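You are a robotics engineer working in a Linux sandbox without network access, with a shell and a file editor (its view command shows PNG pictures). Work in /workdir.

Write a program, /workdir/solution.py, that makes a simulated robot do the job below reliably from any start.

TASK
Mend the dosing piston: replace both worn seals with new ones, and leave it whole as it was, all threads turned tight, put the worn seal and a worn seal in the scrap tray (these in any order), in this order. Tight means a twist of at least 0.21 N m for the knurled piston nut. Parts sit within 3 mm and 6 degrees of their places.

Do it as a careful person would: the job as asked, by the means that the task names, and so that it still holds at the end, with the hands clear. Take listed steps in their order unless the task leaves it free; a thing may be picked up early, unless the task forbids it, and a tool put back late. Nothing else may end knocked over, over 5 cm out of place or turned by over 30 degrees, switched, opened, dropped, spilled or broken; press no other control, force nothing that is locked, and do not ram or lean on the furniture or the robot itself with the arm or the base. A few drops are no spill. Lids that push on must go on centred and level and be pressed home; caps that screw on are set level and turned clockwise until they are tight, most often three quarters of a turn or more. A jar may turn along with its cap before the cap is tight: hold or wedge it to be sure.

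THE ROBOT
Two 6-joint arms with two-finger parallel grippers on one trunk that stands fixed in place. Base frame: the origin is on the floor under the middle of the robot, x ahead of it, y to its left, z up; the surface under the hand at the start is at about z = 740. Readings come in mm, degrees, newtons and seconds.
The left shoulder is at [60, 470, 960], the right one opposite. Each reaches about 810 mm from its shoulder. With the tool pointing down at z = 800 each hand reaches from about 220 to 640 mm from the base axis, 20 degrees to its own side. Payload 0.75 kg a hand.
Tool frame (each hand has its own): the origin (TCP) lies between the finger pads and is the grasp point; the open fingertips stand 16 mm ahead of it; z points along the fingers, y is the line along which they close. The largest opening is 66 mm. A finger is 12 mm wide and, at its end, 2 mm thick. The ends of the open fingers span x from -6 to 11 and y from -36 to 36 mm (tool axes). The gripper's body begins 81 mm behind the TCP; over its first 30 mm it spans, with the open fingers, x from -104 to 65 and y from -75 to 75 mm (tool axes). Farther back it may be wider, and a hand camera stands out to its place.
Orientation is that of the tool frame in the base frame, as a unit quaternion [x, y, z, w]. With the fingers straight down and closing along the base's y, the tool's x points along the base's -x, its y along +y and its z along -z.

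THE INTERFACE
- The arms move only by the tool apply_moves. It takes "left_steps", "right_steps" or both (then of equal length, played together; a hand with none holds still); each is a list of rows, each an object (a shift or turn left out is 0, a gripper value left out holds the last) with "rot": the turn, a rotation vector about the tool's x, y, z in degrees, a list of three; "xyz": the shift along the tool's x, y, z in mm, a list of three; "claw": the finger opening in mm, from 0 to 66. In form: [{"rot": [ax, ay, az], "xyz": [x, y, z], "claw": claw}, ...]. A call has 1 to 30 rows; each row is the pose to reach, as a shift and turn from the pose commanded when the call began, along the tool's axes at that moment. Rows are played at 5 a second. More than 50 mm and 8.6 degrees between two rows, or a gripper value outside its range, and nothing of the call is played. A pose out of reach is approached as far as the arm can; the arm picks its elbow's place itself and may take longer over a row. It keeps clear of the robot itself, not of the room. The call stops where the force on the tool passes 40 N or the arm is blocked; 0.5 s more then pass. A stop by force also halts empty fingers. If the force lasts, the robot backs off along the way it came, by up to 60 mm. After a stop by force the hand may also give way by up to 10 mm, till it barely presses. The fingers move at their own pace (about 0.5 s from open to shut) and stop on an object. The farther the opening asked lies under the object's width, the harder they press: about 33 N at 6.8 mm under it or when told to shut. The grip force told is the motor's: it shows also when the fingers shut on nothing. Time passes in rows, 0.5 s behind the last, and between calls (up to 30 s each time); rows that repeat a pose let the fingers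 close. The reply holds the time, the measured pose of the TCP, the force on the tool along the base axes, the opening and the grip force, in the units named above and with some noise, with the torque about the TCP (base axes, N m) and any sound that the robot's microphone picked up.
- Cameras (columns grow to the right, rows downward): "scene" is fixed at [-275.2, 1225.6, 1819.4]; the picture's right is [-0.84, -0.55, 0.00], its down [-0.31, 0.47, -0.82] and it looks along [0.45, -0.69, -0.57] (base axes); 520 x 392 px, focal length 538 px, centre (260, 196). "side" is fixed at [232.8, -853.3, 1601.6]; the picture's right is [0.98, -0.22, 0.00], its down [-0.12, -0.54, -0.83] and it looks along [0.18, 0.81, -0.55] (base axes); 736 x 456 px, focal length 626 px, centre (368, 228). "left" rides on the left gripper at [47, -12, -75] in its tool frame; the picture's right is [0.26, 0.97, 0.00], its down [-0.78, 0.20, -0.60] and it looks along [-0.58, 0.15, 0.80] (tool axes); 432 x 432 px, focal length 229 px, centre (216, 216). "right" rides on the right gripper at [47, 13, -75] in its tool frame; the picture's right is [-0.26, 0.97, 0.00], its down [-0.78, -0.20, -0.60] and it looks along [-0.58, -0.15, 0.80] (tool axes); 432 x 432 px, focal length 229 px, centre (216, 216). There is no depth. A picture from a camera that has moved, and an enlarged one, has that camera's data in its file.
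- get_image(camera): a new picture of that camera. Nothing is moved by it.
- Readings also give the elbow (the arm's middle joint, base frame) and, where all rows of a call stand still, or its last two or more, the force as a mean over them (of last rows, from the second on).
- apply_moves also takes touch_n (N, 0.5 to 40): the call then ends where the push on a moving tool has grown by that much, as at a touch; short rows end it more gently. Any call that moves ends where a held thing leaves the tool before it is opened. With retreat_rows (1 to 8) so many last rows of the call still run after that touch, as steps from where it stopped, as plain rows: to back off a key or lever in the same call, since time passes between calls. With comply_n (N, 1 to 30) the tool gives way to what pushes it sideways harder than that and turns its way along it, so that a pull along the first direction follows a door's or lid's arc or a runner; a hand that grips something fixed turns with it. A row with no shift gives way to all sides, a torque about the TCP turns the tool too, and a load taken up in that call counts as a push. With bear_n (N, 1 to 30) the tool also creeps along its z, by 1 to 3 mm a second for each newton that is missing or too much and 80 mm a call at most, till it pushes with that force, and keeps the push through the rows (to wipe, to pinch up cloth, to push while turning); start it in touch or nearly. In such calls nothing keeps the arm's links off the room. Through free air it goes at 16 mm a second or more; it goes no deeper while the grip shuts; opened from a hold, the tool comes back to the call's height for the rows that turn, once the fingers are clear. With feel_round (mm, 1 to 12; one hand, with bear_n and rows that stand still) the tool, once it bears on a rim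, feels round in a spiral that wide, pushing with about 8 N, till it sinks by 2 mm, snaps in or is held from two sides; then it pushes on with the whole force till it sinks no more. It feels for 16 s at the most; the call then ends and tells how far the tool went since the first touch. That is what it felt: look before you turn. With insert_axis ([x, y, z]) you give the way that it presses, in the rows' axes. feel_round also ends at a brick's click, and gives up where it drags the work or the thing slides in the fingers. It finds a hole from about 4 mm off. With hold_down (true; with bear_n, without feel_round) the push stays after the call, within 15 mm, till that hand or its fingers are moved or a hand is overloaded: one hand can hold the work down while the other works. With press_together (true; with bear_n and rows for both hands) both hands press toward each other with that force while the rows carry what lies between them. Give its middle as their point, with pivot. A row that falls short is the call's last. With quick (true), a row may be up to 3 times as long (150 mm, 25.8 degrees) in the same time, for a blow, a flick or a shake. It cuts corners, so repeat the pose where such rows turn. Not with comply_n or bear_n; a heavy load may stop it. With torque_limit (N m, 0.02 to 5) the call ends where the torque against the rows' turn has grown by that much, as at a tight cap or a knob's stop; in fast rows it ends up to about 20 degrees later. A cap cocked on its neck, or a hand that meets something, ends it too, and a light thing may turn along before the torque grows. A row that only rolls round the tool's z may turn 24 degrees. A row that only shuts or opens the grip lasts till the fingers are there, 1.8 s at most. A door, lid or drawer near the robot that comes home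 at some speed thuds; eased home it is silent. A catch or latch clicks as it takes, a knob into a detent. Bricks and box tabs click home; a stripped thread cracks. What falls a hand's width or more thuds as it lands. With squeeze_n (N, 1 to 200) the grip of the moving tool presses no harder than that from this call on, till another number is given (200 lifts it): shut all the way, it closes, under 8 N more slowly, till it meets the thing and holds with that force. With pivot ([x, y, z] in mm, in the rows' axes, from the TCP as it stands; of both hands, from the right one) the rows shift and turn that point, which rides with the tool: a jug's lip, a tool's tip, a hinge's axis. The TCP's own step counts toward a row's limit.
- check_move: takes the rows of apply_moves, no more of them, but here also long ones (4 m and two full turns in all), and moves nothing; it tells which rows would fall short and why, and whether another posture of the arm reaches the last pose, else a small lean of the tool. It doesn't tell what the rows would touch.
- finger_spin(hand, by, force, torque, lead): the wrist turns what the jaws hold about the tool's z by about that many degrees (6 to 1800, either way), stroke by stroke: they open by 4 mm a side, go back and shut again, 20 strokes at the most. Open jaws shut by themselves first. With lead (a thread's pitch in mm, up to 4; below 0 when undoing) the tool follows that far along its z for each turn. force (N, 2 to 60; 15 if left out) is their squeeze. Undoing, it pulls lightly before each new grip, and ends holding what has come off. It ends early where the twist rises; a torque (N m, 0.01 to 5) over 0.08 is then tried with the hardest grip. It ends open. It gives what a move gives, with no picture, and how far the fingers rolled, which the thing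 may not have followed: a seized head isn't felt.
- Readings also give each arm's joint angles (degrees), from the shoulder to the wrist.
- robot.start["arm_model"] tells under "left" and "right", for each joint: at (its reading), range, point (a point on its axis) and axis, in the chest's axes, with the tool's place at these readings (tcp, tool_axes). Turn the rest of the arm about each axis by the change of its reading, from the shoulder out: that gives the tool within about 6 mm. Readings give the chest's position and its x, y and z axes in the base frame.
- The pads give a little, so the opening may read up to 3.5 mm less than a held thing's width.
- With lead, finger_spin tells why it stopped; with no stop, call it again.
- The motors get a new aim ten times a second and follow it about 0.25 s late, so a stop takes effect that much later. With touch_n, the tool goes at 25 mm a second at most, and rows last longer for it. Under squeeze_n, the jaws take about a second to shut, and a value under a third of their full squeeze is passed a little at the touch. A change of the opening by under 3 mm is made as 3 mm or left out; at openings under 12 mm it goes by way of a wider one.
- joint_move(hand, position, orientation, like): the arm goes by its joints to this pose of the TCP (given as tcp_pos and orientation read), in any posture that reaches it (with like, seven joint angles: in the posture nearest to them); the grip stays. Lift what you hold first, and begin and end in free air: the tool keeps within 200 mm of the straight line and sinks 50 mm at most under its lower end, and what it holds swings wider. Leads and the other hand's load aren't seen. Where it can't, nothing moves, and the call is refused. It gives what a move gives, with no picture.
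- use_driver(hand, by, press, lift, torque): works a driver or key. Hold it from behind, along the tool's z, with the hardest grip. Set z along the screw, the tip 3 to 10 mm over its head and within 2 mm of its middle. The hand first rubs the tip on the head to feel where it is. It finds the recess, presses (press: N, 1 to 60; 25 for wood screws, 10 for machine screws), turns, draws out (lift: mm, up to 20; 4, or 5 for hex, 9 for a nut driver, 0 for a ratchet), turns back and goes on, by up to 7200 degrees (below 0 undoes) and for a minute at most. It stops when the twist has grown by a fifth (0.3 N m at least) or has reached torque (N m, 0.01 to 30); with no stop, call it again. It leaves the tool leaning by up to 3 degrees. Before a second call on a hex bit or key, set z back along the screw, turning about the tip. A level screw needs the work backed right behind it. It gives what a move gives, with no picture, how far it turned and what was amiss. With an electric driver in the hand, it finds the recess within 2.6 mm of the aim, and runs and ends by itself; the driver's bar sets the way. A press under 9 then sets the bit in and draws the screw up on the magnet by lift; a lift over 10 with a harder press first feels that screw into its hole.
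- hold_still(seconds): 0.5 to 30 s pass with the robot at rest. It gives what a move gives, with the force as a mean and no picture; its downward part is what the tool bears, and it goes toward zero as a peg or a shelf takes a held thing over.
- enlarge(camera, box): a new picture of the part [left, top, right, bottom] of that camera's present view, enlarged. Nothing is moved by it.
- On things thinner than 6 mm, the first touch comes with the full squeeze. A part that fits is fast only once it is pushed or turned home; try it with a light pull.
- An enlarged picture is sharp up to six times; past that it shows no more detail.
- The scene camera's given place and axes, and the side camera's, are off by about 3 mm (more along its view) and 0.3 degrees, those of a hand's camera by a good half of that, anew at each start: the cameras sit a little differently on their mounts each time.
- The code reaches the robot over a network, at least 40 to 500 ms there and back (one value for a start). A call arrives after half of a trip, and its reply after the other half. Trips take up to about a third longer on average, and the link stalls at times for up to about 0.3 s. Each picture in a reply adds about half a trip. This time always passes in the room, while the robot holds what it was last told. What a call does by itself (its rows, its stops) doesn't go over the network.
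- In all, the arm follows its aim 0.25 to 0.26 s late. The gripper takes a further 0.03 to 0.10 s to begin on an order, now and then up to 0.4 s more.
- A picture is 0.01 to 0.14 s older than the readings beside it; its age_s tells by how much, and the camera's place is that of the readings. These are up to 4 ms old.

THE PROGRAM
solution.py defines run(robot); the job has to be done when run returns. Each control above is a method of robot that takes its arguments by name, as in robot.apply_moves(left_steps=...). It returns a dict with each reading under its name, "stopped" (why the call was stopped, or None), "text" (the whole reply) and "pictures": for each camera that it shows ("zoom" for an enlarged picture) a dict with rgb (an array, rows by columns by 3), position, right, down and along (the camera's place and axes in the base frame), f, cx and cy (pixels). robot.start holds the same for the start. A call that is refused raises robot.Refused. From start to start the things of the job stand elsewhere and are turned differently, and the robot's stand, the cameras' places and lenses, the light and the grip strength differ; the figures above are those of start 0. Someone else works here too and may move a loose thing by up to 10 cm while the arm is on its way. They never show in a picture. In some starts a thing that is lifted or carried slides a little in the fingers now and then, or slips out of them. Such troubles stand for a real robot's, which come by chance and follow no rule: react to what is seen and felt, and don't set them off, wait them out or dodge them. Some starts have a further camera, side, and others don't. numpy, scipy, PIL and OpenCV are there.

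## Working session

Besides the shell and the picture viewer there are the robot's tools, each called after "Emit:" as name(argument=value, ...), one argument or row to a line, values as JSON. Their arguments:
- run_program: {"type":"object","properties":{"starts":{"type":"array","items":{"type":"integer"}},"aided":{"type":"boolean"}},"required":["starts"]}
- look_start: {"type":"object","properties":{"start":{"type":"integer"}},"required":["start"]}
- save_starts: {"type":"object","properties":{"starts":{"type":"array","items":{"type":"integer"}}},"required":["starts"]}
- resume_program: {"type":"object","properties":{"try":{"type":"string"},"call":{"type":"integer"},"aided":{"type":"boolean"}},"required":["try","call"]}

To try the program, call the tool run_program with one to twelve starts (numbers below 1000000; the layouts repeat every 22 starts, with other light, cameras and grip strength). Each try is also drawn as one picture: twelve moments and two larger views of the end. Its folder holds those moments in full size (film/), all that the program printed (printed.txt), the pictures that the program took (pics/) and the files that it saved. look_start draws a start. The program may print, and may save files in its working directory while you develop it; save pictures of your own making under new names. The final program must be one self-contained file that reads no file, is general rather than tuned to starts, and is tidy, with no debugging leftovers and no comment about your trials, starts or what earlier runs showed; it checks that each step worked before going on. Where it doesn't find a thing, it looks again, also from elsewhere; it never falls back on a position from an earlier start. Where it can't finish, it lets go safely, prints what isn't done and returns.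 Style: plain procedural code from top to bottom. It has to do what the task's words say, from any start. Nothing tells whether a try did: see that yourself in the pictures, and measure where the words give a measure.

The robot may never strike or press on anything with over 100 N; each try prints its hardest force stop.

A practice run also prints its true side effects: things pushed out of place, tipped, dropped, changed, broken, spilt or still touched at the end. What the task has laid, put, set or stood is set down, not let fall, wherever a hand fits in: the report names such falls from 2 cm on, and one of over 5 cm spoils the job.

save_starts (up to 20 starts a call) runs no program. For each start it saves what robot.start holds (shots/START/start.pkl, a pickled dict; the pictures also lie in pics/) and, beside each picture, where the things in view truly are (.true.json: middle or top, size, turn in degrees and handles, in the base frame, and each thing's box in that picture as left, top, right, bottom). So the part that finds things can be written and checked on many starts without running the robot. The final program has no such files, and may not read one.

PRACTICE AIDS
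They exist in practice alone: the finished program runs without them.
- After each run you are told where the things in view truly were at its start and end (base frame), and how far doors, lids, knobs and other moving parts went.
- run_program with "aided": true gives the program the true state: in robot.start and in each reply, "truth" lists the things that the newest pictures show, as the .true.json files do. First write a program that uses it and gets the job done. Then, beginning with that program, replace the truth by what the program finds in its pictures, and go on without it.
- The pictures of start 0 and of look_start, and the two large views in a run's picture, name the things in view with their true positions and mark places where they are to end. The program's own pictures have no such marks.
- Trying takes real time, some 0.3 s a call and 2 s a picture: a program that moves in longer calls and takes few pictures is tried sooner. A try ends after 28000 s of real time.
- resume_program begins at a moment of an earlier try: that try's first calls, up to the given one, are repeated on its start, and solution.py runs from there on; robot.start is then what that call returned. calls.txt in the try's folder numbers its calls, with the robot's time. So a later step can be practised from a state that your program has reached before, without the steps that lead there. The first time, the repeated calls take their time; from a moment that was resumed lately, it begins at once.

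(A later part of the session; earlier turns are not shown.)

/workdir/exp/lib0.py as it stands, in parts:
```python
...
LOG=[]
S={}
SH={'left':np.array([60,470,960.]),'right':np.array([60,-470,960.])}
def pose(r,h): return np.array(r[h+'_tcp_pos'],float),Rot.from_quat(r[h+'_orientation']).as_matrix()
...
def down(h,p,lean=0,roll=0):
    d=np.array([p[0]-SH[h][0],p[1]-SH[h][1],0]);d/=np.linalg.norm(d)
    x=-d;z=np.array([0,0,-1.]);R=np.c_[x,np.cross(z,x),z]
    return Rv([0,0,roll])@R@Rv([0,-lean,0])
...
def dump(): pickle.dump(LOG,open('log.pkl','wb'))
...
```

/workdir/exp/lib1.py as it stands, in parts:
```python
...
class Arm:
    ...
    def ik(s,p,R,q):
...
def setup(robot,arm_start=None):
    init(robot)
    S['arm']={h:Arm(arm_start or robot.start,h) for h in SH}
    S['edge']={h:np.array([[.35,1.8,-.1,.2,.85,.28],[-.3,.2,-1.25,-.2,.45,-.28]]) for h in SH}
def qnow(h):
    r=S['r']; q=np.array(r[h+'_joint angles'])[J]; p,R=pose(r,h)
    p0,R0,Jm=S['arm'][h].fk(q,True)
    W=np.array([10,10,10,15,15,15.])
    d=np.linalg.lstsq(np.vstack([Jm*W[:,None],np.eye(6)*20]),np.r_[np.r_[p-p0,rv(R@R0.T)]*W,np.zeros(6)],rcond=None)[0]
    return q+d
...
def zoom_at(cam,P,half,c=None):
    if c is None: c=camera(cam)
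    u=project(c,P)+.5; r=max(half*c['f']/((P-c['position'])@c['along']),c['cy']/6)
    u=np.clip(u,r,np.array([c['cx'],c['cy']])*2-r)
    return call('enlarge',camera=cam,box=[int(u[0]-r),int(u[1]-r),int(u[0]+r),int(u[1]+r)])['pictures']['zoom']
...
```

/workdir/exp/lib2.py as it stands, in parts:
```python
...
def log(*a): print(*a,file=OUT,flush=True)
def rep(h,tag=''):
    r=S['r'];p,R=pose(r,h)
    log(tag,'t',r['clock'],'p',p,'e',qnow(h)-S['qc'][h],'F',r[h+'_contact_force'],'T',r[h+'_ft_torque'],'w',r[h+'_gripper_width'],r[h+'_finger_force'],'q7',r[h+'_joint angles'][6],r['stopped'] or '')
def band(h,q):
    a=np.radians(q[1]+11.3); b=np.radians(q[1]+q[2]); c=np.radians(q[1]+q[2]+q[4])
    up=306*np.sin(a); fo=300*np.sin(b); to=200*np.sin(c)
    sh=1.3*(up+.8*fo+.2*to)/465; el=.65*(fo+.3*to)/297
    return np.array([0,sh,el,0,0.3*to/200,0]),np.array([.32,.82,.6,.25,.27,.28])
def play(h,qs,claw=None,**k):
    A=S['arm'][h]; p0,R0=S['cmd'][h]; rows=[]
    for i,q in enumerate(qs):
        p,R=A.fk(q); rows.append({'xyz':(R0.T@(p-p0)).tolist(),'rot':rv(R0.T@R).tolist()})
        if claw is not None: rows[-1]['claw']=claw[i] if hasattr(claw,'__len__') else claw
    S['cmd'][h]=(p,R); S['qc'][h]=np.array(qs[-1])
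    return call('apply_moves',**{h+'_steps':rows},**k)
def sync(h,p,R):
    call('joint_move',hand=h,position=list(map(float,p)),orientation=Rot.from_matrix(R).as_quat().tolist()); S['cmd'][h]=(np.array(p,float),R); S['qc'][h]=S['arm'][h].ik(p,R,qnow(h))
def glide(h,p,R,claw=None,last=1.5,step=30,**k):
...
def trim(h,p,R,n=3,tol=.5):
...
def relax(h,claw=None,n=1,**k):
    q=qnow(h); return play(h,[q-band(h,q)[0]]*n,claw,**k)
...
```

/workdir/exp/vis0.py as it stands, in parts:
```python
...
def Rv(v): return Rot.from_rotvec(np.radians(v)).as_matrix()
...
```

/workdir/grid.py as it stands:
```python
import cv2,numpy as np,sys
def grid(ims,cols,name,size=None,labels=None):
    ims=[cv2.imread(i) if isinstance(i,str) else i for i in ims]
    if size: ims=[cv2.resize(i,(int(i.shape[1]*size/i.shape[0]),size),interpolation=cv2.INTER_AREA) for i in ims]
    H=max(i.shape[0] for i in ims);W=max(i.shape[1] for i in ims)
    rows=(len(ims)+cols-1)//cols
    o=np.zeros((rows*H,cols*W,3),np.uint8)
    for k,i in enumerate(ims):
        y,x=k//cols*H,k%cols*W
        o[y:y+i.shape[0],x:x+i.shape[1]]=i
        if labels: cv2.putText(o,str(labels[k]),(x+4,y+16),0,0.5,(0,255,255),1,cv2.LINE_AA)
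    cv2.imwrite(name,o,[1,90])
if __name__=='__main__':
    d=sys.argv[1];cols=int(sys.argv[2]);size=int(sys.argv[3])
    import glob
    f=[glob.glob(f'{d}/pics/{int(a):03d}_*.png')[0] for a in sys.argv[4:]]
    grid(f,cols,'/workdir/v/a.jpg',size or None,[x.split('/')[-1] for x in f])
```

View /workdir/v/a.jpg

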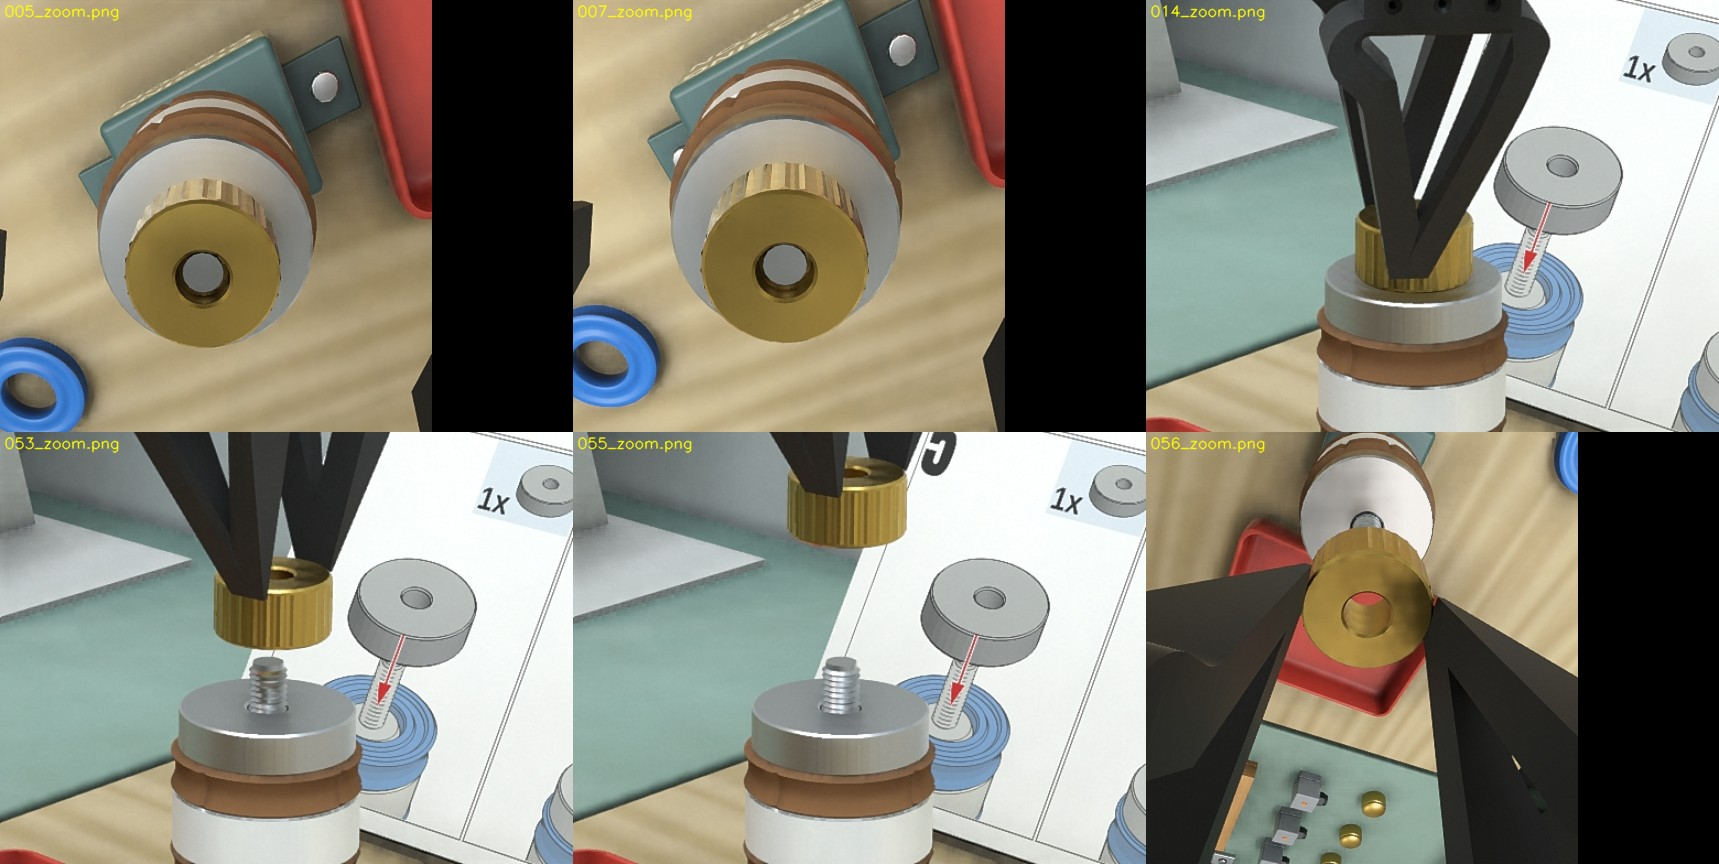

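```bash
cd /workdir; cat tools_reach.py | head -30; python3 - <<'E'
import json,glob,numpy as np
np.set_printoptions(precision=0,suppress=True,linewidth=200)
for i in range(22):
    T={}
    for f in glob.glob(f'shots/{i}/pics/*.true.json'):
        for t in json.load(open(f))['things']:
            T[(t['name'],tuple(t.get('centre',t.get('top',[0]))))]=t
    P=[np.array(k[1]) for k in T if k[0]=='guide ring'][0]
    yaw=[t['yaw'] for k,t in T.items() if k[0]=='guide ring'][0]
    c,s=np.cos(np.radians(yaw+90)),np.sin(np.radians(yaw+90)); M=np.array([[c,s],[-s,c]])
    d=lambda p:'%d/%d'%(np.hypot(p[0]-60,p[1]-470),np.hypot(p[0]-60,p[1]+470))
    out=f'{i} P{P[:2]} {d(P)} '
    for k,t in T.items():
        if k[0] in('new seal','scrap','white spares box'): out+=f"| {k[0][:5]} {M@(np.array(k[1])-P)[:2]} {d(k[1]) if k[0][0]!='w' else ''} {int(t['yaw']-yaw) if k[0]=='scrap' else ''}"
    print(out)
E
```

```text
import pickle,numpy as np,json,glob
def truth(i):
    th={}
    for f in glob.glob(f'shots/{i}/pics/*.true.json'):
        for t in json.load(open(f))['things']:
            c=t.get('centre',t.get('top'))
            th[(t['name'],tuple(c))]=t
    return th
if __name__=='__main__':
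  L=np.array([60,470]);R=np.array([60,-470])
  for i in range(22):
    th=truth(i)
    P=[np.array(c[:2]) for (n,c) in th if n=='guide ring'][0]
    o=f'{i:2d} '
    for (n,c) in sorted(th):
        if n in('guide ring','new seal','scrap'):
            c=np.array(c[:2]); o+=f'| {n[:5]} L{np.linalg.norm(c-L):4.0f} R{np.linalg.norm(c-R):4.0f} '
            if n!='guide ring': o+=f'd{np.linalg.norm(c-P):4.0f} ({(c-P)[0]:4.0f},{(c-P)[1]:4.0f})'
    print(o)
0 P[542. 163.] 571/795 | new s [ 97. -85.] 699/797 | new s [-136. -162.] 582/584 | scrap [-132.   19.] 453/740 -29| white [ -20. -385.]  
1 P[442. 163.] 490/739 | new s [106.  43.] 554/833 | new s [-145. -108.] 477/576 | scrap [-95. 100.] 353/787 31
2 P[392.  63.] 525/627 | new s [ -29. -157.] 640/482 | new s [  74. -191.] 722/530 | scrap [ 18. 128.] 447/747 21| white [ -20. -385.]  
3 P[392. 113.] 487/670 | new s [ -99. -105.] 517/531 | new s [-76. -10.] 447/627 | scrap [-46. 112.] 376/751 10| white [ -20. -385.]  
4 P[442. 113.] 522/697 | new s [-118.  -59.] 492/586 | new s [  60. -123.] 652/637 | scrap [-16. 105.] 444/779 -2| white [ -20. -385.]  
5 P[392. 163.] 452/714 | new s [  55. -133.] 585/632 | new s [81.  0.] 514/755 | scrap [ 27. 134.] 398/846 7| white [ -20. -385.]  
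6 P[442. 113.] 522/697 | new s [ -21. -167.] 636/550 | new s [-104. -117.] 549/542 | scrap [-78.  87.] 406/735 34| white [ -20. -385.]  
7 P[ 427. -127.] 700/502 | new s [-150.    0.] 556/519 | new s [   6. -106.] 737/396 | scrap [-25. 150.] 656/652 -5
8 P[442.  63.] 558/655 | new s [53. 68.] 551/741 | new s [-89.  14.] 490/620 | scrap [-67. 136.] 415/739 0
9 P[ 392. -162.] 713/452 | new s [-162.   -5.] 563/470 | new s [100. -44.] 822/425 | scrap [-59. 105.] 631/558 10
10 P[442. 113.] 522/697 | new s [  43. -128.] 644/622 | new s [ -38. -101.] 572/592 | scrap [-94. 107.] 381/747 37
11 P[492. 213.] 502/808 | new s [-113.  -90.] 471/673 | new s [   9. -117.] 578/717 | scrap [-109.   63.] 376/812 -30
12 P[392. 113.] 487/670 | new s [114.  20.] 559/750 | new s [-170. -107.] 491/502 | scrap [  7. 132.] 406/791 -3
13 P[392.  63.] 525/627 | new s [-118.   32.] 431/604 | new s [ 50. -80.] 618/592 | scrap [-56. 141.] 383/728 8
14 P[442. 163.] 490/739 | new s [-94.  -7.] 426/689 | new s [ 58. -89.] 591/699 | scrap [ 18. 141.] 433/871 -1
15 P[442. 113.] 522/697 | new s [77. 57.] 548/787 | new s [ 77. -78.] 632/682 | scrap [-103.  112.] 371/748 -26| white [ -20. -385.]  
16 P[442.  13.] 595/615 | new s [-145.  -48.] 557/495 | new s [  41. -143.] 734/542 | scrap [  3. 133.] 503/726 12
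17 P[492. 163.] 529/766 | new s [ -50. -181.] 619/591 | new s [ 79. -67.] 633/762 | scrap [ 37. 115.] 506/882 -31
18 P[442.  13.] 595/615 | new s [  7. 116.] 517/714 | new s [  67. -153.] 757/557 | scrap [ -64. -157.] 691/455 166
19 P[492. 213.] 502/808 | new s [  36. -181.] 640/686 | new s [ 93. -69.] 617/807 | scrap [-134.   64.] 355/804 150| white [ -20. -385.]  
20 P[442. 113.] 522/697 | new s [-167.   16.] 403/636 | new s [  16. -119.] 620/611 | scrap [  8. 141.] 445/822 3| white [ -20. -385.]  
21 P[392. 163.] 452/714 | new s [ 73. -35.] 530/722 | new s [  62. -109.] 572/655 | scrap [ -1. 139.] 371/839 -1| white [ -20. -385.]  
```

```bash
cd /workdir; cat > exp/e6.py <<'E'
def report(tag,r):
    log(tag,[(t['name'][:6],t['centre'],t['tilt']) for t in r['truth'] if 'centre' in t and 'spares' not in t['name']])
def snap(cam,P,half,tag=''):
    zoom_at(cam,np.array(P,float),half); log('pic',len(LOG),tag)
    if 'truth' in LOG[-1][2]: report('   truth',LOG[-1][2])
def line_to(h,dp,n,claw=None,**k):
    A=S['arm'][h]; p,R=S['cmd'][h]; q=S['qc'][h]; qs=[]
    for i in range(n):
        q=A.ik(p+np.array(dp)*(i+1)/n,R,q); qs.append(q)
    return play(h,qs,claw,**k)
def park(h,xy,zt,A,Rt,claw):
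    p=pose(S['r'],h)[0]; R=A@down(h,xy)
    glide(h,[xy[0],xy[1],p[2]],R,last=10)
    glide(h,[xy[0],xy[1],zt+20],R,last=5); rep(h,'above table')
    for i in range(8):
        z0=pose(S['r'],h)[0][2]; line_to(h,[0,0,-5],2); rep(h,'  down')
        if z0-pose(S['r'],h)[0][2]<1.5: break
    snap('side',[xy[0],xy[1],760],50,'on table')
    relax(h,claw=claw,n=2); rep(h,'open')
    glide(h,[xy[0],xy[1],zt+30],R,last=5); snap(h,np.array([xy[0],xy[1],745.]),50,'parked')
    glide(h,[xy[0],xy[1],930],R,last=10)
def run(robot):
    st=pickle.load(open('/workdir/shots/4/start.pkl','rb')); st['arm_model']
    setup(robot,st) if False else None
    S['robot']=robot; S['r']=robot.hold_still(seconds=.5); S['cmd']={h:pose(S['r'],h) for h in SH}
    S['arm']={h:Arm(st,h) for h in SH}; S['cams']=st['pictures']; S['qc']={x:qnow(x) for x in SH}
    h='left'; P=np.array([442,113,880.]); A=Rv([0,-2.23,0]); R=A@down(h,P); c=np.array([441.19,110.71,884.02])-R@[1.9,.3,0]
    at=lambda z:c+A@[0,0,z-880]
    try:
        sync(h,at(945),R)
        park(h,[410,-10],762,A,R,45)
        for name,zb,zt,spot in (('plate',853,864,[560,90]),('seal',842,853,[310,130]),('guide',826,842,[550,180]),('seal',815,826,[400,320])):
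            glide(h,at(930),R,claw=66,last=10); glide(h,at(895),R,last=5)
            snap(h,at(zt),45,'before '+name); snap('side',[442,113,840],50); snap('scene',[442,113,840],50)
            g=at(zb+17.5); glide(h,g,R); trim(h,g,R,n=2); relax(h,claw=0,n=3); rep(h,'gripped '+name)
            snap('side',[442,113,zb],40,'gripped'); snap(h,at(zt),45)
            q=qnow(h); c0,b0=band(h,q)
            glide(h,pose(S['r'],h)[0]+A@[0,0,2],pose(S['r'],h)[1]); rep(h,'up 2')
            for i in range(4):
                line_to(h,A@[0,0,4],2); rep(h,'  up')
            glide(h,at(905),R,last=3); rep(h,'clear'); snap('side',[442,113,870],50,'lifted'); snap(h,at(880),50)
            glide(h,at(935),R,last=5)
            park(h,spot,761,A,R,66)
        glide(h,at(930),R,claw=66,last=10); glide(h,at(895),R,last=5)
        snap(h,at(840),45,'bare'); snap('side',[442,113,840],50); snap('scene',[442,113,840],50)
    except robot.Refused as e: log('refused',e)
    dump()
E
cat exp/lib0.py exp/vis0.py exp/lib1.py exp/lib2.py exp/e6.py > solution.py
```

```text
(no output)
```

Emit:
resume_program(
  try="007_start4",
  call=45,
  aided=true,
)

```text
start 4: the program ran to its end; ended at 228 s after 150 calls; force stops 0; side effects: dp worn1 was dropped, not set down; picture: runs/009_start4/film.png
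truly, at the start (base frame, mm): new seal middle [324.0, 54.0, 745.0], turned 142.0 degrees; guide ring middle [442.0, 113.0, 834.0], turned -90.0 degrees; new seal middle [502.0, -10.0, 745.0], turned 66.0 degrees; follower plate middle [442.0, 113.0, 858.0], turned -90.0 degrees; knurled piston nut middle [442.0, 113.0, 872.0], turned -90.0 degrees; worn seal middle [442.0, 113.0, 820.0], turned -90.0 degrees; worn seal middle [442.0, 113.0, 847.0], turned -90.0 degrees; scrap top [426.0, 218.0, 744.0], turned -92.0 degrees; white spares box left front ear middle [330.0, -165.0, 741.0], turned to -0.0 degrees (shut 90.0, open 0.0); white spares box left side middle [422.0, -165.0, 741.0], turned to -0.0 degrees (shut 90.0, open 0.0); white spares box left back ear middle [514.0, -165.0, 741.0], turned to 0.0 degrees (shut 90.0, open 0.0); white spares box front wall middle [330.0, -272.0, 741.0], turned to -0.0 degrees (shut 90.0, open 0.0); white spares box wall top middle [301.0, -272.0, 741.0], turned to -0.0 degrees (shut 90.0, open 0.0); white spares box inner wall middle [273.0, -272.0, 741.0], turned to -0.0 degrees (shut 90.0, open 0.0); white spares box middle [422.0, -272.0, 741.0], turned -90.0 degrees; white spares box back wall middle [515.0, -272.0, 741.0], turned to -0.0 degrees (shut 90.0, open 0.0)
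truly, at the end (base frame, mm): new seal middle [324.0, 54.0, 745.0], turned 142.0 degrees; guide ring middle [548.0, 188.0, 748.0], turned -77.0 degrees; new seal middle [502.0, -10.0, 745.0], turned 66.0 degrees; follower plate middle [544.0, 105.0, 745.0], turned -84.0 degrees; knurled piston nut middle [415.0, -8.0, 748.0], turned -101.0 degrees; worn seal middle [393.0, 329.0, 745.0], turned -70.0 degrees; worn seal middle [231.0, 229.0, 745.0], turned 118.0 degrees; scrap top [433.0, 223.0, 744.0], turned -93.0 degrees; scrap tray middle [433.0, 223.0, 754.0], turned -93.0 degrees; piston leaflet middle [721.0, 95.0, 873.0], turned -90.0 degrees; white spares box wall top middle [301.0, -272.0, 741.0], turned to -0.0 degrees (shut 90.0, open 0.0); white spares box inner wall middle [273.0, -272.0, 741.0], turned to -0.0 degrees (shut 90.0, open 0.0); white spares box front wall middle [330.0, -272.0, 741.0], turned to -0.0 degrees (shut 90.0, open 0.0); coil plug middle [377.0, 393.0, 754.0], turned -90.0 degrees; white spares box right front ear middle [330.0, -379.0, 741.0], turned to -0.0 degrees (shut 90.0, open 0.0); white spares box left side middle [422.0, -165.0, 741.0], turned to -0.0 degrees (shut 90.0, open 0.0)
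truly, parts that move: white spares box left front ear turns from 90 (shut) to 0 (open) degrees: -0 at the start, -0 to -0 on the way, -0 at the end; white spares box left side turns from 90 (shut) to 0 (open) degrees: -0 at the start, -0 to -0 on the way, -0 at the end; white spares box left back ear turns from 90 (shut) to 0 (open) degrees: 0 at the start, 0 to 0 on the way, 0 at the end; white spares box front wall turns from 90 (shut) to 0 (open) degrees: -0 at the start, -0 to -0 on the way, -0 at the end; white spares box wall top turns from 90 (shut) to 0 (open) degrees: -0 at the start, -0 to -0 on the way, -0 at the end; white spares box inner wall turns from 90 (shut) to 0 (open) degrees: -0 at the start, -0 to -0 on the way, -0 at the end; white spares box back wall turns from 90 (shut) to 0 (open) degrees: -0 at the start, -0 to -0 on the way, -0 at the end; white spares box right front ear turns from 90 (shut) to 0 (open) degrees: -0 at the start, -0 to -0 on the way, -0 at the end
```

```bash
cd /workdir; grep -v -e glide -e trim runs/009_start4/log.txt | sed -e 's/ T \[[^]]*\]//' | cut -c1-200 | grep -v truth; ls runs/009_start4/pics/*.png | xargs -n1 basename | tr '\n' ' '
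```

```text
above table t 90.1 p [410.9 -11.6 782.8] e [ 0.28  0.69  1.05 -0.07 -0.02 -0.33] F [-4.7, 5.8, 0.1] w 28.9 32.6 q7 0.9 
  down t 91.1 p [411.8 -12.6 779.5] e [ 0.26  0.76  0.58 -0.05  0.13 -0.35] F [-3.0, 2.0, 1.5] w 28.9 33.2 q7 0.9 
  down t 92.1 p [412.4 -13.3 775.4] e [ 0.26  0.78  0.37 -0.07  0.12 -0.37] F [-1.5, 1.6, 0.5] w 28.9 32.8 q7 0.9 
  down t 93.1 p [412.8 -13.7 772.5] e [ 0.25  0.59  0.35 -0.07  0.11 -0.38] F [-1.4, 0.2, 0.0] w 28.9 33.1 q7 0.9 
  down t 94.2 p [412.9 -13.4 769.8] e [ 0.22  0.43  0.22 -0.07  0.46 -0.4 ] F [0.5, -0.4, 7.7] w 28.9 32.9 q7 0.9 
  down t 95.2 p [413.2 -13.7 769.8] e [ 0.22 -0.02  0.15 -0.08  0.84 -0.41] F [-4.2, 6.3, 9.6] w 28.9 32.9 q7 0.9 
pic 9 on table
open t 96.4 p [412.8 -12.1 765.4] e [ 0.    1.98  0.51 -0.18  0.17  0.3 ] F [-0.6, 0.6, -1.5] w 44.9 0.0 q7 1.2 
pic 12 parked
pic 16 before plate
pic 17 
pic 18 
gripped plate t 107.3 p [441.7 108.6 873.4] e [ 0.09  1.27  0.71  0.1  -0.02  0.01] F [-1.6, 1.3, -0.3] w 45.2 33.0 q7 1.4 
pic 23 gripped
pic 24 
up 2 t 108.6 p [441.7 108.5 875.9] e [-0.03  2.22  0.94  0.11  0.05 -0.03] F [0.4, -0.2, -3.0] w 45.2 33.1 q7 1.4 
  up t 109.7 p [442.2 108.2 878.9] e [-0.05  2.41  0.79  0.08  0.05 -0.03] F [0.9, -1.5, -2.4] w 45.2 32.3 q7 1.4 
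  up t 110.7 p [442.1 108.4 882.2] e [-0.08  2.46  0.84  0.1   0.08  0.01] F [0.3, -0.1, -2.7] w 45.2 33.2 q7 1.4 
  up t 111.7 p [442.  108.4 886.6] e [-0.08  2.39  0.89  0.09  0.09  0.01] F [-0.2, -1.4, -3.7] w 45.2 33.3 q7 1.4 
  up t 112.7 p [442.3 108.1 890.1] e [-0.1   2.47  0.83  0.11  0.03  0.01] F [0.7, -1.2, -2.2] w 45.2 33.2 q7 1.4 
clear t 113.9 p [441.8 109.7 907.9] e [-0.34  2.31  1.12  0.12 -0.13  0.27] F [0.5, 0.1, -3.9] w 45.2 33.0 q7 1.2 
pic 31 lifted
pic 32 
above table t 119.1 p [548.2  97.6 802.4] e [-0.26 -6.72 10.88 -0.13 -4.98 -0.03] F [-5.5, 3.0, 2.4] w 45.2 33.0 q7 0.6 
  down t 120.1 p [546.8  98.6 791.9] e [-0.25 -5.69  9.83 -0.13 -4.54 -0.09] F [-3.8, 3.9, 2.3] w 45.2 32.7 q7 0.6 
  down t 121.3 p [546.3  98.9 787.3] e [-0.25 -5.5   9.39 -0.12 -4.16 -0.1 ] F [-4.7, 4.2, 2.6] w 45.2 32.6 q7 0.6 
  down t 122.3 p [546.9  98.3 784.6] e [-0.23 -5.66  9.27 -0.17 -4.14 -0.14] F [-6.4, 5.0, 2.1] w 45.2 33.0 q7 0.6 
  down t 123.4 p [544.6  99.9 773.3] e [-0.23 -5.73 10.61 -0.13 -4.88 -0.11] F [-2.5, 1.4, 1.1] w 45.2 32.7 q7 0.6 
  down t 124.4 p [544.1 100.2 765.7] e [-0.22 -5.97 11.61 -0.14 -5.67 -0.14] F [-1.3, 1.8, 0.1] w 45.2 33.0 q7 0.6 
  down t 125.4 p [543.4 100.8 760.8] e [-0.22 -6.34 12.33 -0.14 -5.96 -0.14] F [0.1, 1.6, 3.7] w 45.2 33.2 q7 0.6 
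  down t 126.2 p [543.4 100.8 760.7] e [-0.22 -6.88 12.49 -0.14 -5.57 -0.15] F [-0.6, 0.9, 3.6] w 45.2 33.2 q7 0.6 
pic 43 on table
open t 127.4 p [538.7 104.7 764.5] e [ 0.01 -1.96  6.94 -0.11 -2.77 -0.01] F [4.7, -3.4, -1.9] w 66.0 0.1 q7 0.6 
pic 46 parked
pic 50 before seal
pic 51 
pic 52 
gripped seal t 138.9 p [435.1 113.3 867.8] e [ 0.31  0.32  2.03  0.04 -1.38  0.23] F [9.4, -8.9, 0.8] w 46.7 32.4 q7 1.8 
pic 57 gripped
pic 58 
up 2 t 140.2 p [434.8 113.5 885.4] e [ 0.03 -0.23  2.21 -0.08 -0.69  0.02] F [3.6, -2.8, -0.6] w 46.0 29.8 q7 1.9 
  up t 141.3 p [433.6 114.9 887.1] e [-0.   -0.19  2.57 -0.09 -0.75  0.02] F [1.1, -1.8, -2.4] w 46.0 30.3 q7 1.9 
  up t 142.3 p [431.8 116.4 889.2] e [ 0.   -0.21  2.92 -0.07 -0.6   0.04] F [1.1, -0.2, -0.9] w 46.0 29.9 q7 1.9 
  up t 143.3 p [431.2 117.  892.9] e [-0.01 -0.25  3.01 -0.09 -0.44  0.05] F [0.6, -1.2, -2.9] w 46.0 30.0 q7 1.9 
  up t 144.3 p [431.5 116.7 897.1] e [-0.01 -0.22  2.92 -0.09 -0.43  0.05] F [0.7, -0.6, -1.7] w 46.0 30.1 q7 1.9 
clear t 145.8 p [436.9 112.7 918.8] e [ 0.31 -1.71  3.17 -0.05 -0.62  0.25] F [-3.5, 3.2, -0.5] w 45.8 30.8 q7 1.2 
pic 65 lifted
pic 66 
above table t 151.9 p [306.2 135.1 783.4] e [ 0.53 -0.94  1.51 -0.35 -0.18  0.4 ] F [-0.7, 0.6, 1.2] w 0.0 25.8 q7 3.3 
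  down t 152.9 p [306.7 135.1 777.8] e [ 0.48 -0.83  1.49 -0.37 -0.34  0.42] F [0.6, -1.1, 0.5] w 0.0 25.7 q7 3.4 
  down t 153.9 p [307.2 135.7 772.9] e [ 0.36 -0.88  1.57 -0.33 -0.38  0.39] F [0.0, -1.1, 0.9] w 0.0 25.6 q7 3.4 
  down t 154.9 p [306.8 136.2 767.5] e [ 0.37 -0.82  1.57 -0.33 -0.26  0.36] F [0.1, 1.0, 1.0] w 0.0 25.5 q7 3.4 
  down t 155.9 p [306.8 136.4 762.3] e [ 0.35 -0.79  1.58 -0.32 -0.27  0.38] F [0.0, 0.7, 1.4] w 0.0 25.6 q7 3.5 
  down t 156.9 p [307.  136.5 756.8] e [ 0.33 -0.69  1.55 -0.38 -0.31  0.42] F [-0.6, -0.2, 2.2] w 0.0 25.9 q7 3.6 
  down t 157.9 p [306.9 136.6 755.7] e [ 0.32 -1.26  1.61 -0.32  0.18  0.36] F [-2.7, 2.7, 10.3] w 0.0 25.9 q7 3.6 
pic 76 on table
open t 159.1 p [307.5 140.3 756.7] e [-0.4   0.61  1.03  0.11 -0.08  0.01] F [2.2, -2.3, -1.9] w 65.6 0.1 q7 3.6 
pic 79 parked
pic 83 before guide
pic 84 
pic 85 
gripped guide t 170.8 p [440.1 109.2 848.3] e [ 0.31  0.73  1.47  0.12 -1.02  0.01] F [6.2, -7.1, 0.1] w 47.8 32.7 q7 1.4 
pic 90 gripped
pic 91 
up 2 t 172.1 p [439.9 109.1 858.4] e [ 0.01  0.96  1.65  0.03 -0.31  0.31] F [2.7, -4.0, -3.3] w 47.8 33.2 q7 1.4 
  up t 173.1 p [439.8 109.3 859.9] e [-0.02  1.2   1.72  0.05 -0.45  0.28] F [2.0, -3.5, -3.5] w 47.8 32.8 q7 1.3 
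  up t 174.1 p [439.7 109.5 863.9] e [-0.04  1.08  1.93  0.05 -0.66  0.28] F [2.9, -4.3, -2.6] w 47.8 32.8 q7 1.3 
  up t 175.2 p [439.8 109.5 867.2] e [-0.06  1.12  2.    0.04 -0.77  0.28] F [4.0, -5.0, -4.7] w 47.8 33.3 q7 1.3 
  up t 176.2 p [438.7 110.3 873.1] e [-0.05  0.88  2.01  0.04 -0.28  0.28] F [1.5, -0.9, -2.0] w 47.8 33.2 q7 1.3 
clear t 177.6 p [439.2 113.1 913.3] e [-0.02 -0.89  2.83 -0.08 -0.73  0.35] F [-3.3, 3.5, -0.5] w 47.8 33.0 q7 1.3 
pic 98 lifted
pic 99 
above table t 183.1 p [546.9 185.2 783.8] e [-0.58 -1.02  2.67  0.16 -0.79 -0.48] F [-1.3, 0.3, 1.2] w 47.8 32.8 q7 0.6 
  down t 184.1 p [547.4 185.1 780.2] e [-0.57 -1.2   2.76  0.07 -0.91 -0.41] F [0.5, 0.1, 0.5] w 47.8 32.8 q7 0.7 
  down t 185.1 p [547.3 185.3 775.4] e [-0.57 -1.29  2.92  0.02 -1.02 -0.37] F [0.5, 0.3, 1.0] w 47.8 32.8 q7 0.7 
  down t 186.1 p [545.7 186.  767.4] e [-0.54 -1.    2.96  0.01 -0.87 -0.34] F [-1.9, 1.3, 0.4] w 47.8 32.7 q7 0.8 
  down t 187.2 p [545.8 185.8 762.9] e [-0.53 -1.03  2.92  0.02 -0.82 -0.36] F [-2.4, 1.3, 0.0] w 47.8 32.9 q7 0.8 
  down t 188.2 p [546.8 185.3 762.1] e [-0.54 -1.44  2.89  0.03 -0.71 -0.37] F [-3.7, 2.5, 5.6] w 47.8 33.3 q7 0.8 
pic 108 on table
open t 189.4 p [542.7 188.  759.7] e [ 0.01  0.8   2.34 -0.11 -0.77  0.03] F [4.8, -3.2, -2.0] w 65.8 0.1 q7 0.8 
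pic 111 parked
pic 115 before seal
pic 116 
pic 117 
gripped seal t 201.4 p [441.8 107.8 839.3] e [ 0.35  0.84  1.38  0.08 -0.76  0.1 ] F [5.6, -5.8, -0.1] w 48.6 33.8 q7 1.6 
pic 122 gripped
pic 123 
up 2 t 202.7 p [441.6 107.9 846.6] e [ 0.01  1.19  1.84 -0.26 -0.67  0.31] F [3.7, -3.1, -4.2] w 48.6 33.1 q7 1.5 
  up t 203.8 p [441.2 107.8 847.5] e [ 0.02  1.46  1.97 -0.24 -0.95  0.32] F [5.6, -5.1, -7.0] w 48.6 32.9 q7 1.5 
  up t 204.8 p [441.6 107.7 852.9] e [-0.01  1.26  2.04 -0.25 -1.    0.31] F [5.2, -5.8, -5.9] w 48.6 33.0 q7 1.5 
  up t 205.8 p [441.3 107.8 855.2] e [ 0.    1.45  2.02 -0.27 -1.    0.27] F [4.3, -5.6, -6.8] w 48.6 32.7 q7 1.5 
  up t 206.8 p [441.5 107.8 860.3] e [-0.01  1.39  1.9  -0.29 -0.77  0.27] F [5.2, -3.5, -6.3] w 48.6 33.1 q7 1.5 
clear t 208.4 p [438.7 113.2 910.5] e [ 0.01 -0.56  2.78 -0.07 -0.65  0.33] F [-2.0, 1.5, -1.2] w 48.6 32.8 q7 1.3 
pic 130 lifted
pic 131 
above table t 214.4 p [396.4 324.4 783.1] e [-0.55 -0.92  1.12 -0.25 -0.15 -0.1 ] F [-0.5, -0.3, 0.4] w 48.6 32.4 q7 1.8 
  down t 215.4 p [396.2 324.6 777.8] e [-0.58 -0.88  1.16 -0.22 -0.19 -0.14] F [0.9, 0.6, 0.7] w 48.6 33.1 q7 1.8 
  down t 216.4 p [396.  324.5 772.5] e [-0.56 -0.88  1.28 -0.21 -0.41 -0.1 ] F [0.8, -0.2, 1.3] w 48.6 32.8 q7 1.9 
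  down t 217.6 p [395.3 324.5 768.3] e [-0.53 -1.02  1.32 -0.15 -0.18 -0.13] F [0.2, 0.7, 0.4] w 48.6 33.0 q7 1.9 
  down t 218.6 p [394.6 324.7 763.7] e [-0.53 -1.09  1.34 -0.1   0.07 -0.18] F [-1.3, 0.5, 5.1] w 48.6 33.1 q7 1.9 
  down t 219.6 p [395.1 324.7 763.2] e [-0.54 -1.81  1.38 -0.15  0.57 -0.2 ] F [-5.6, 3.7, 19.5] w 48.6 33.0 q7 1.9 
pic 140 on table
open t 220.7 p [392.2 326.1 763.6] e [-0.06  0.5   1.07  0.15 -0.19 -0.34] F [2.1, -2.2, -2.3] w 65.6 0.0 q7 1.6 
pic 143 parked
pic 147 bare
pic 148 
pic 149 
057_zoom.png 069_zoom.png 073_zoom.png 077_zoom.png 078_zoom.png 079_zoom.png 085_zoom.png 086_zoom.png 094_zoom.png 095_zoom.png 108_zoom.png 112_zoom.png 116_zoom.png 117_zoom.png 118_zoom.png 124_zoom.png 125_zoom.png 133_zoom.png 134_zoom.png 145_zoom.png 148_zoom.png 153_zoom.png 154_zoom.png 155_zoom.png 160_zoom.png 162_zoom.png 169_zoom.png 170_zoom.png 180_zoom.png 184_zoom.png 188_zoom.png 189_zoom.png 190_zoom.png 196_zoom.png 197_zoom.png 204_zoom.png 205_zoom.png 215_zoom.png 218_zoom.png 223_zoom.png 224_zoom.png 225_zoom.png 
```

```bash
cd /workdir; python3 grid.py runs/009_start4 4 360 116 117 124 125 133 134 153 154 188 189 223 224; python3 - <<'E'
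import pickle
L=pickle.load(open('/workdir/runs/009_start4/log.pkl','rb'))
for i,l in enumerate(L):
    r=l[2]
    if r.get('stopped'): print(i,r['stopped'])
    t=r.get('text','')
    extra=[x for x in t.split('\n') if not x.startswith(('left_','right_','clock','chest'))]
    if l[0]!='enlarge' and extra: print(i,r.get('clock'),extra)
E
```

```text
1 88.1 ["left joints allow a turn about the tool's z of: [170.0, -170.0]"]
2 90.1 ["left joints allow a turn about the tool's z of: [170.0, -170.0]"]
3 91.1 ["left joints allow a turn about the tool's z of: [170.0, -170.0]"]
4 92.1 ["left joints allow a turn about the tool's z of: [170.0, -170.0]"]
5 93.1 ["left joints allow a turn about the tool's z of: [170.0, -170.0]"]
6 94.2 ["left joints allow a turn about the tool's z of: [170.0, -170.0]"]
7 95.2 ["left joints allow a turn about the tool's z of: [170.0, -170.0]"]
9 96.4 ["left joints allow a turn about the tool's z of: [170.0, -170.0]"]
10 97.6 ["left joints allow a turn about the tool's z of: [170.0, -170.0]"]
12 99.5 ["left joints allow a turn about the tool's z of: [170.0, -170.0]"]
13 101.1 ["left joints allow a turn about the tool's z of: [170.0, -170.0]"]
14 102.4 ["left joints allow a turn about the tool's z of: [170.0, -170.0]"]
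18 104.5 ["left joints allow a turn about the tool's z of: [170.0, -170.0]"]
19 105.3 ["left joints allow a turn about the tool's z of: [170.0, -170.0]"]
20 106.1 ["left joints allow a turn about the tool's z of: [170.0, -170.0]"]
21 107.3 ["left joints allow a turn about the tool's z of: [170.0, -170.0]"]
24 108.6 ["left joints allow a turn about the tool's z of: [170.0, -170.0]"]
25 109.7 ["left joints allow a turn about the tool's z of: [170.0, -170.0]"]
26 110.7 ["left joints allow a turn about the tool's z of: [170.0, -170.0]"]
27 111.7 ["left joints allow a turn about the tool's z of: [170.0, -170.0]"]
28 112.7 ["left joints allow a turn about the tool's z of: [170.0, -170.0]"]
29 113.9 ["left joints allow a turn about the tool's z of: [170.0, -170.0]"]
32 115.4 ["left joints allow a turn about the tool's z of: [170.0, -170.0]"]
33 117.0 ["left joints allow a turn about the tool's z of: [170.0, -170.0]"]
34 119.1 ['left hand out of reach, approached as far as the arm can: row 7 (row 7: joint 2 at its end (1 is at the shoulder); short by 5.0 mm and 0.0 degrees)', "left joints allow a turn about the tool's z of: [170.0, -170.0]"]
35 120.1 ["left joints allow a turn about the tool's z of: [170.0, -170.0]"]
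36 121.3 ["left joints allow a turn about the tool's z of: [170.0, -170.0]"]
37 122.3 ["left joints allow a turn about the tool's z of: [170.0, -170.0]"]
38 123.4 ["left joints allow a turn about the tool's z of: [170.0, -170.0]"]
39 124.4 ["left joints allow a turn about the tool's z of: [0.0, 0.0]"]
40 125.4 ["left joints allow a turn about the tool's z of: [0.0, 0.0]"]
41 126.2 ['left hand out of reach, approached as far as the arm can: row 1 (row 1: joint 2 at its end (1 is at the shoulder); short by 4.0 mm and 0.0 degrees)', "left joints allow a turn about the tool's z of: [170.0, -170.0]"]
43 127.4 ["left joints allow a turn about the tool's z of: [170.0, -170.0]"]
44 128.8 ["left joints allow a turn about the tool's z of: [170.0, -170.0]"]
46 130.6 ["left joints allow a turn about the tool's z of: [170.0, -170.0]"]
47 132.0 ["left joints allow a turn about the tool's z of: [170.0, -170.0]"]
48 133.4 ["left joints allow a turn about the tool's z of: [170.0, -170.0]"]
52 135.5 ["left joints allow a turn about the tool's z of: [170.0, -170.0]"]
53 136.4 ["left joints allow a turn about the tool's z of: [170.0, -170.0]"]
54 137.2 ["left joints allow a turn about the tool's z of: [170.0, -170.0]"]
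55 138.9 ["left joints allow a turn about the tool's z of: [170.0, -170.0]"]
58 140.2 ["left joints allow a turn about the tool's z of: [170.0, -170.0]"]
59 141.3 ["left joints allow a turn about the tool's z of: [170.0, -170.0]"]
60 142.3 ["left joints allow a turn about the tool's z of: [170.0, -170.0]"]
61 143.3 ["left joints allow a turn about the tool's z of: [170.0, -170.0]"]
62 144.3 ["left joints allow a turn about the tool's z of: [170.0, -170.0]"]
63 145.8 ["left joints allow a turn about the tool's z of: [170.0, -170.0]"]
66 147.3 ["left joints allow a turn about the tool's z of: [170.0, -170.0]"]
67 stopped in row 6 (left hand): the held thing left the tool; the commanded pose is now the measured one
67 149.6 ["left joints allow a turn about the tool's z of: [170.0, -170.0]", 'heard: thud', 'stopped in row 6 (left hand): the held thing left the tool; the commanded pose is now the measured one']
68 151.9 ["left joints allow a turn about the tool's z of: [180.0, -170.0]"]
69 152.9 ["left joints allow a turn about the tool's z of: [180.0, -170.0]"]
70 153.9 ["left joints allow a turn about the tool's z of: [180.0, -170.0]"]
71 154.9 ["left joints allow a turn about the tool's z of: [180.0, -170.0]"]
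72 155.9 ["left joints allow a turn about the tool's z of: [180.0, -170.0]"]
73 156.9 ["left joints allow a turn about the tool's z of: [180.0, -170.0]"]
74 157.9 ["left joints allow a turn about the tool's z of: [180.0, -170.0]"]
76 159.1 ["left joints allow a turn about the tool's z of: [180.0, -170.0]"]
77 160.3 ["left joints allow a turn about the tool's z of: [170.0, -170.0]"]
79 162.3 ["left joints allow a turn about the tool's z of: [170.0, -170.0]"]
80 164.1 ["left joints allow a turn about the tool's z of: [170.0, -170.0]"]
81 165.5 ["left joints allow a turn about the tool's z of: [170.0, -170.0]"]
85 167.8 ["left joints allow a turn about the tool's z of: [170.0, -170.0]"]
86 168.8 ["left joints allow a turn about the tool's z of: [170.0, -170.0]"]
87 169.6 ["left joints allow a turn about the tool's z of: [170.0, -170.0]"]
88 170.8 ["left joints allow a turn about the tool's z of: [170.0, -170.0]"]
91 172.1 ["left joints allow a turn about the tool's z of: [170.0, -170.0]"]
92 173.1 ["left joints allow a turn about the tool's z of: [170.0, -170.0]"]
93 174.1 ["left joints allow a turn about the tool's z of: [170.0, -170.0]"]
94 175.2 ["left joints allow a turn about the tool's z of: [170.0, -170.0]"]
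95 176.2 ["left joints allow a turn about the tool's z of: [170.0, -170.0]"]
96 177.6 ["left joints allow a turn about the tool's z of: [170.0, -170.0]"]
99 179.1 ["left joints allow a turn about the tool's z of: [170.0, -170.0]"]
100 180.9 ["left joints allow a turn about the tool's z of: [170.0, -170.0]"]
101 183.1 ["left joints allow a turn about the tool's z of: [170.0, -170.0]"]
102 184.1 ["left joints allow a turn about the tool's z of: [170.0, -170.0]"]
103 185.1 ["left joints allow a turn about the tool's z of: [170.0, -170.0]"]
104 186.1 ["left joints allow a turn about the tool's z of: [170.0, -170.0]"]
105 187.2 ["left joints allow a turn about the tool's z of: [170.0, -170.0]"]
106 188.2 ["left joints allow a turn about the tool's z of: [170.0, -170.0]"]
108 189.4 ["left joints allow a turn about the tool's z of: [170.0, -170.0]"]
109 190.6 ["left joints allow a turn about the tool's z of: [170.0, -170.0]"]
111 192.5 ["left joints allow a turn about the tool's z of: [170.0, -170.0]"]
112 194.3 ["left joints allow a turn about the tool's z of: [170.0, -170.0]"]
113 195.7 ["left joints allow a turn about the tool's z of: [170.0, -170.0]"]
117 198.0 ["left joints allow a turn about the tool's z of: [170.0, -170.0]"]
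118 198.8 ["left joints allow a turn about the tool's z of: [170.0, -170.0]"]
119 199.7 ["left joints allow a turn about the tool's z of: [170.0, -170.0]"]
120 201.4 ["left joints allow a turn about the tool's z of: [170.0, -170.0]"]
123 202.7 ["left joints allow a turn about the tool's z of: [170.0, -170.0]"]
124 203.8 ["left joints allow a turn about the tool's z of: [170.0, -170.0]"]
125 204.8 ["left joints allow a turn about the tool's z of: [170.0, -170.0]"]
126 205.8 ["left joints allow a turn about the tool's z of: [170.0, -170.0]"]
127 206.8 ["left joints allow a turn about the tool's z of: [170.0, -170.0]"]
128 208.4 ["left joints allow a turn about the tool's z of: [170.0, -170.0]"]
131 210.0 ["left joints allow a turn about the tool's z of: [170.0, -170.0]"]
132 212.2 ["left joints allow a turn about the tool's z of: [170.0, -170.0]"]
133 214.4 ["left joints allow a turn about the tool's z of: [170.0, -170.0]"]
134 215.4 ["left joints allow a turn about the tool's z of: [170.0, -170.0]"]
135 216.4 ["left joints allow a turn about the tool's z of: [170.0, -170.0]"]
136 217.6 ["left joints allow a turn about the tool's z of: [170.0, -170.0]"]
137 218.6 ["left joints allow a turn about the tool's z of: [170.0, -170.0]"]
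138 219.6 ["left joints allow a turn about the tool's z of: [170.0, -170.0]"]
140 220.7 ["left joints allow a turn about the tool's z of: [170.0, -170.0]"]
141 221.9 ["left joints allow a turn about the tool's z of: [170.0, -170.0]"]
143 223.9 ["left joints allow a turn about the tool's z of: [170.0, -170.0]"]
144 226.3 ["left joints allow a turn about the tool's z of: [170.0, -170.0]"]
145 227.7 ["left joints allow a turn about the tool's z of: [170.0, -170.0]"]
```

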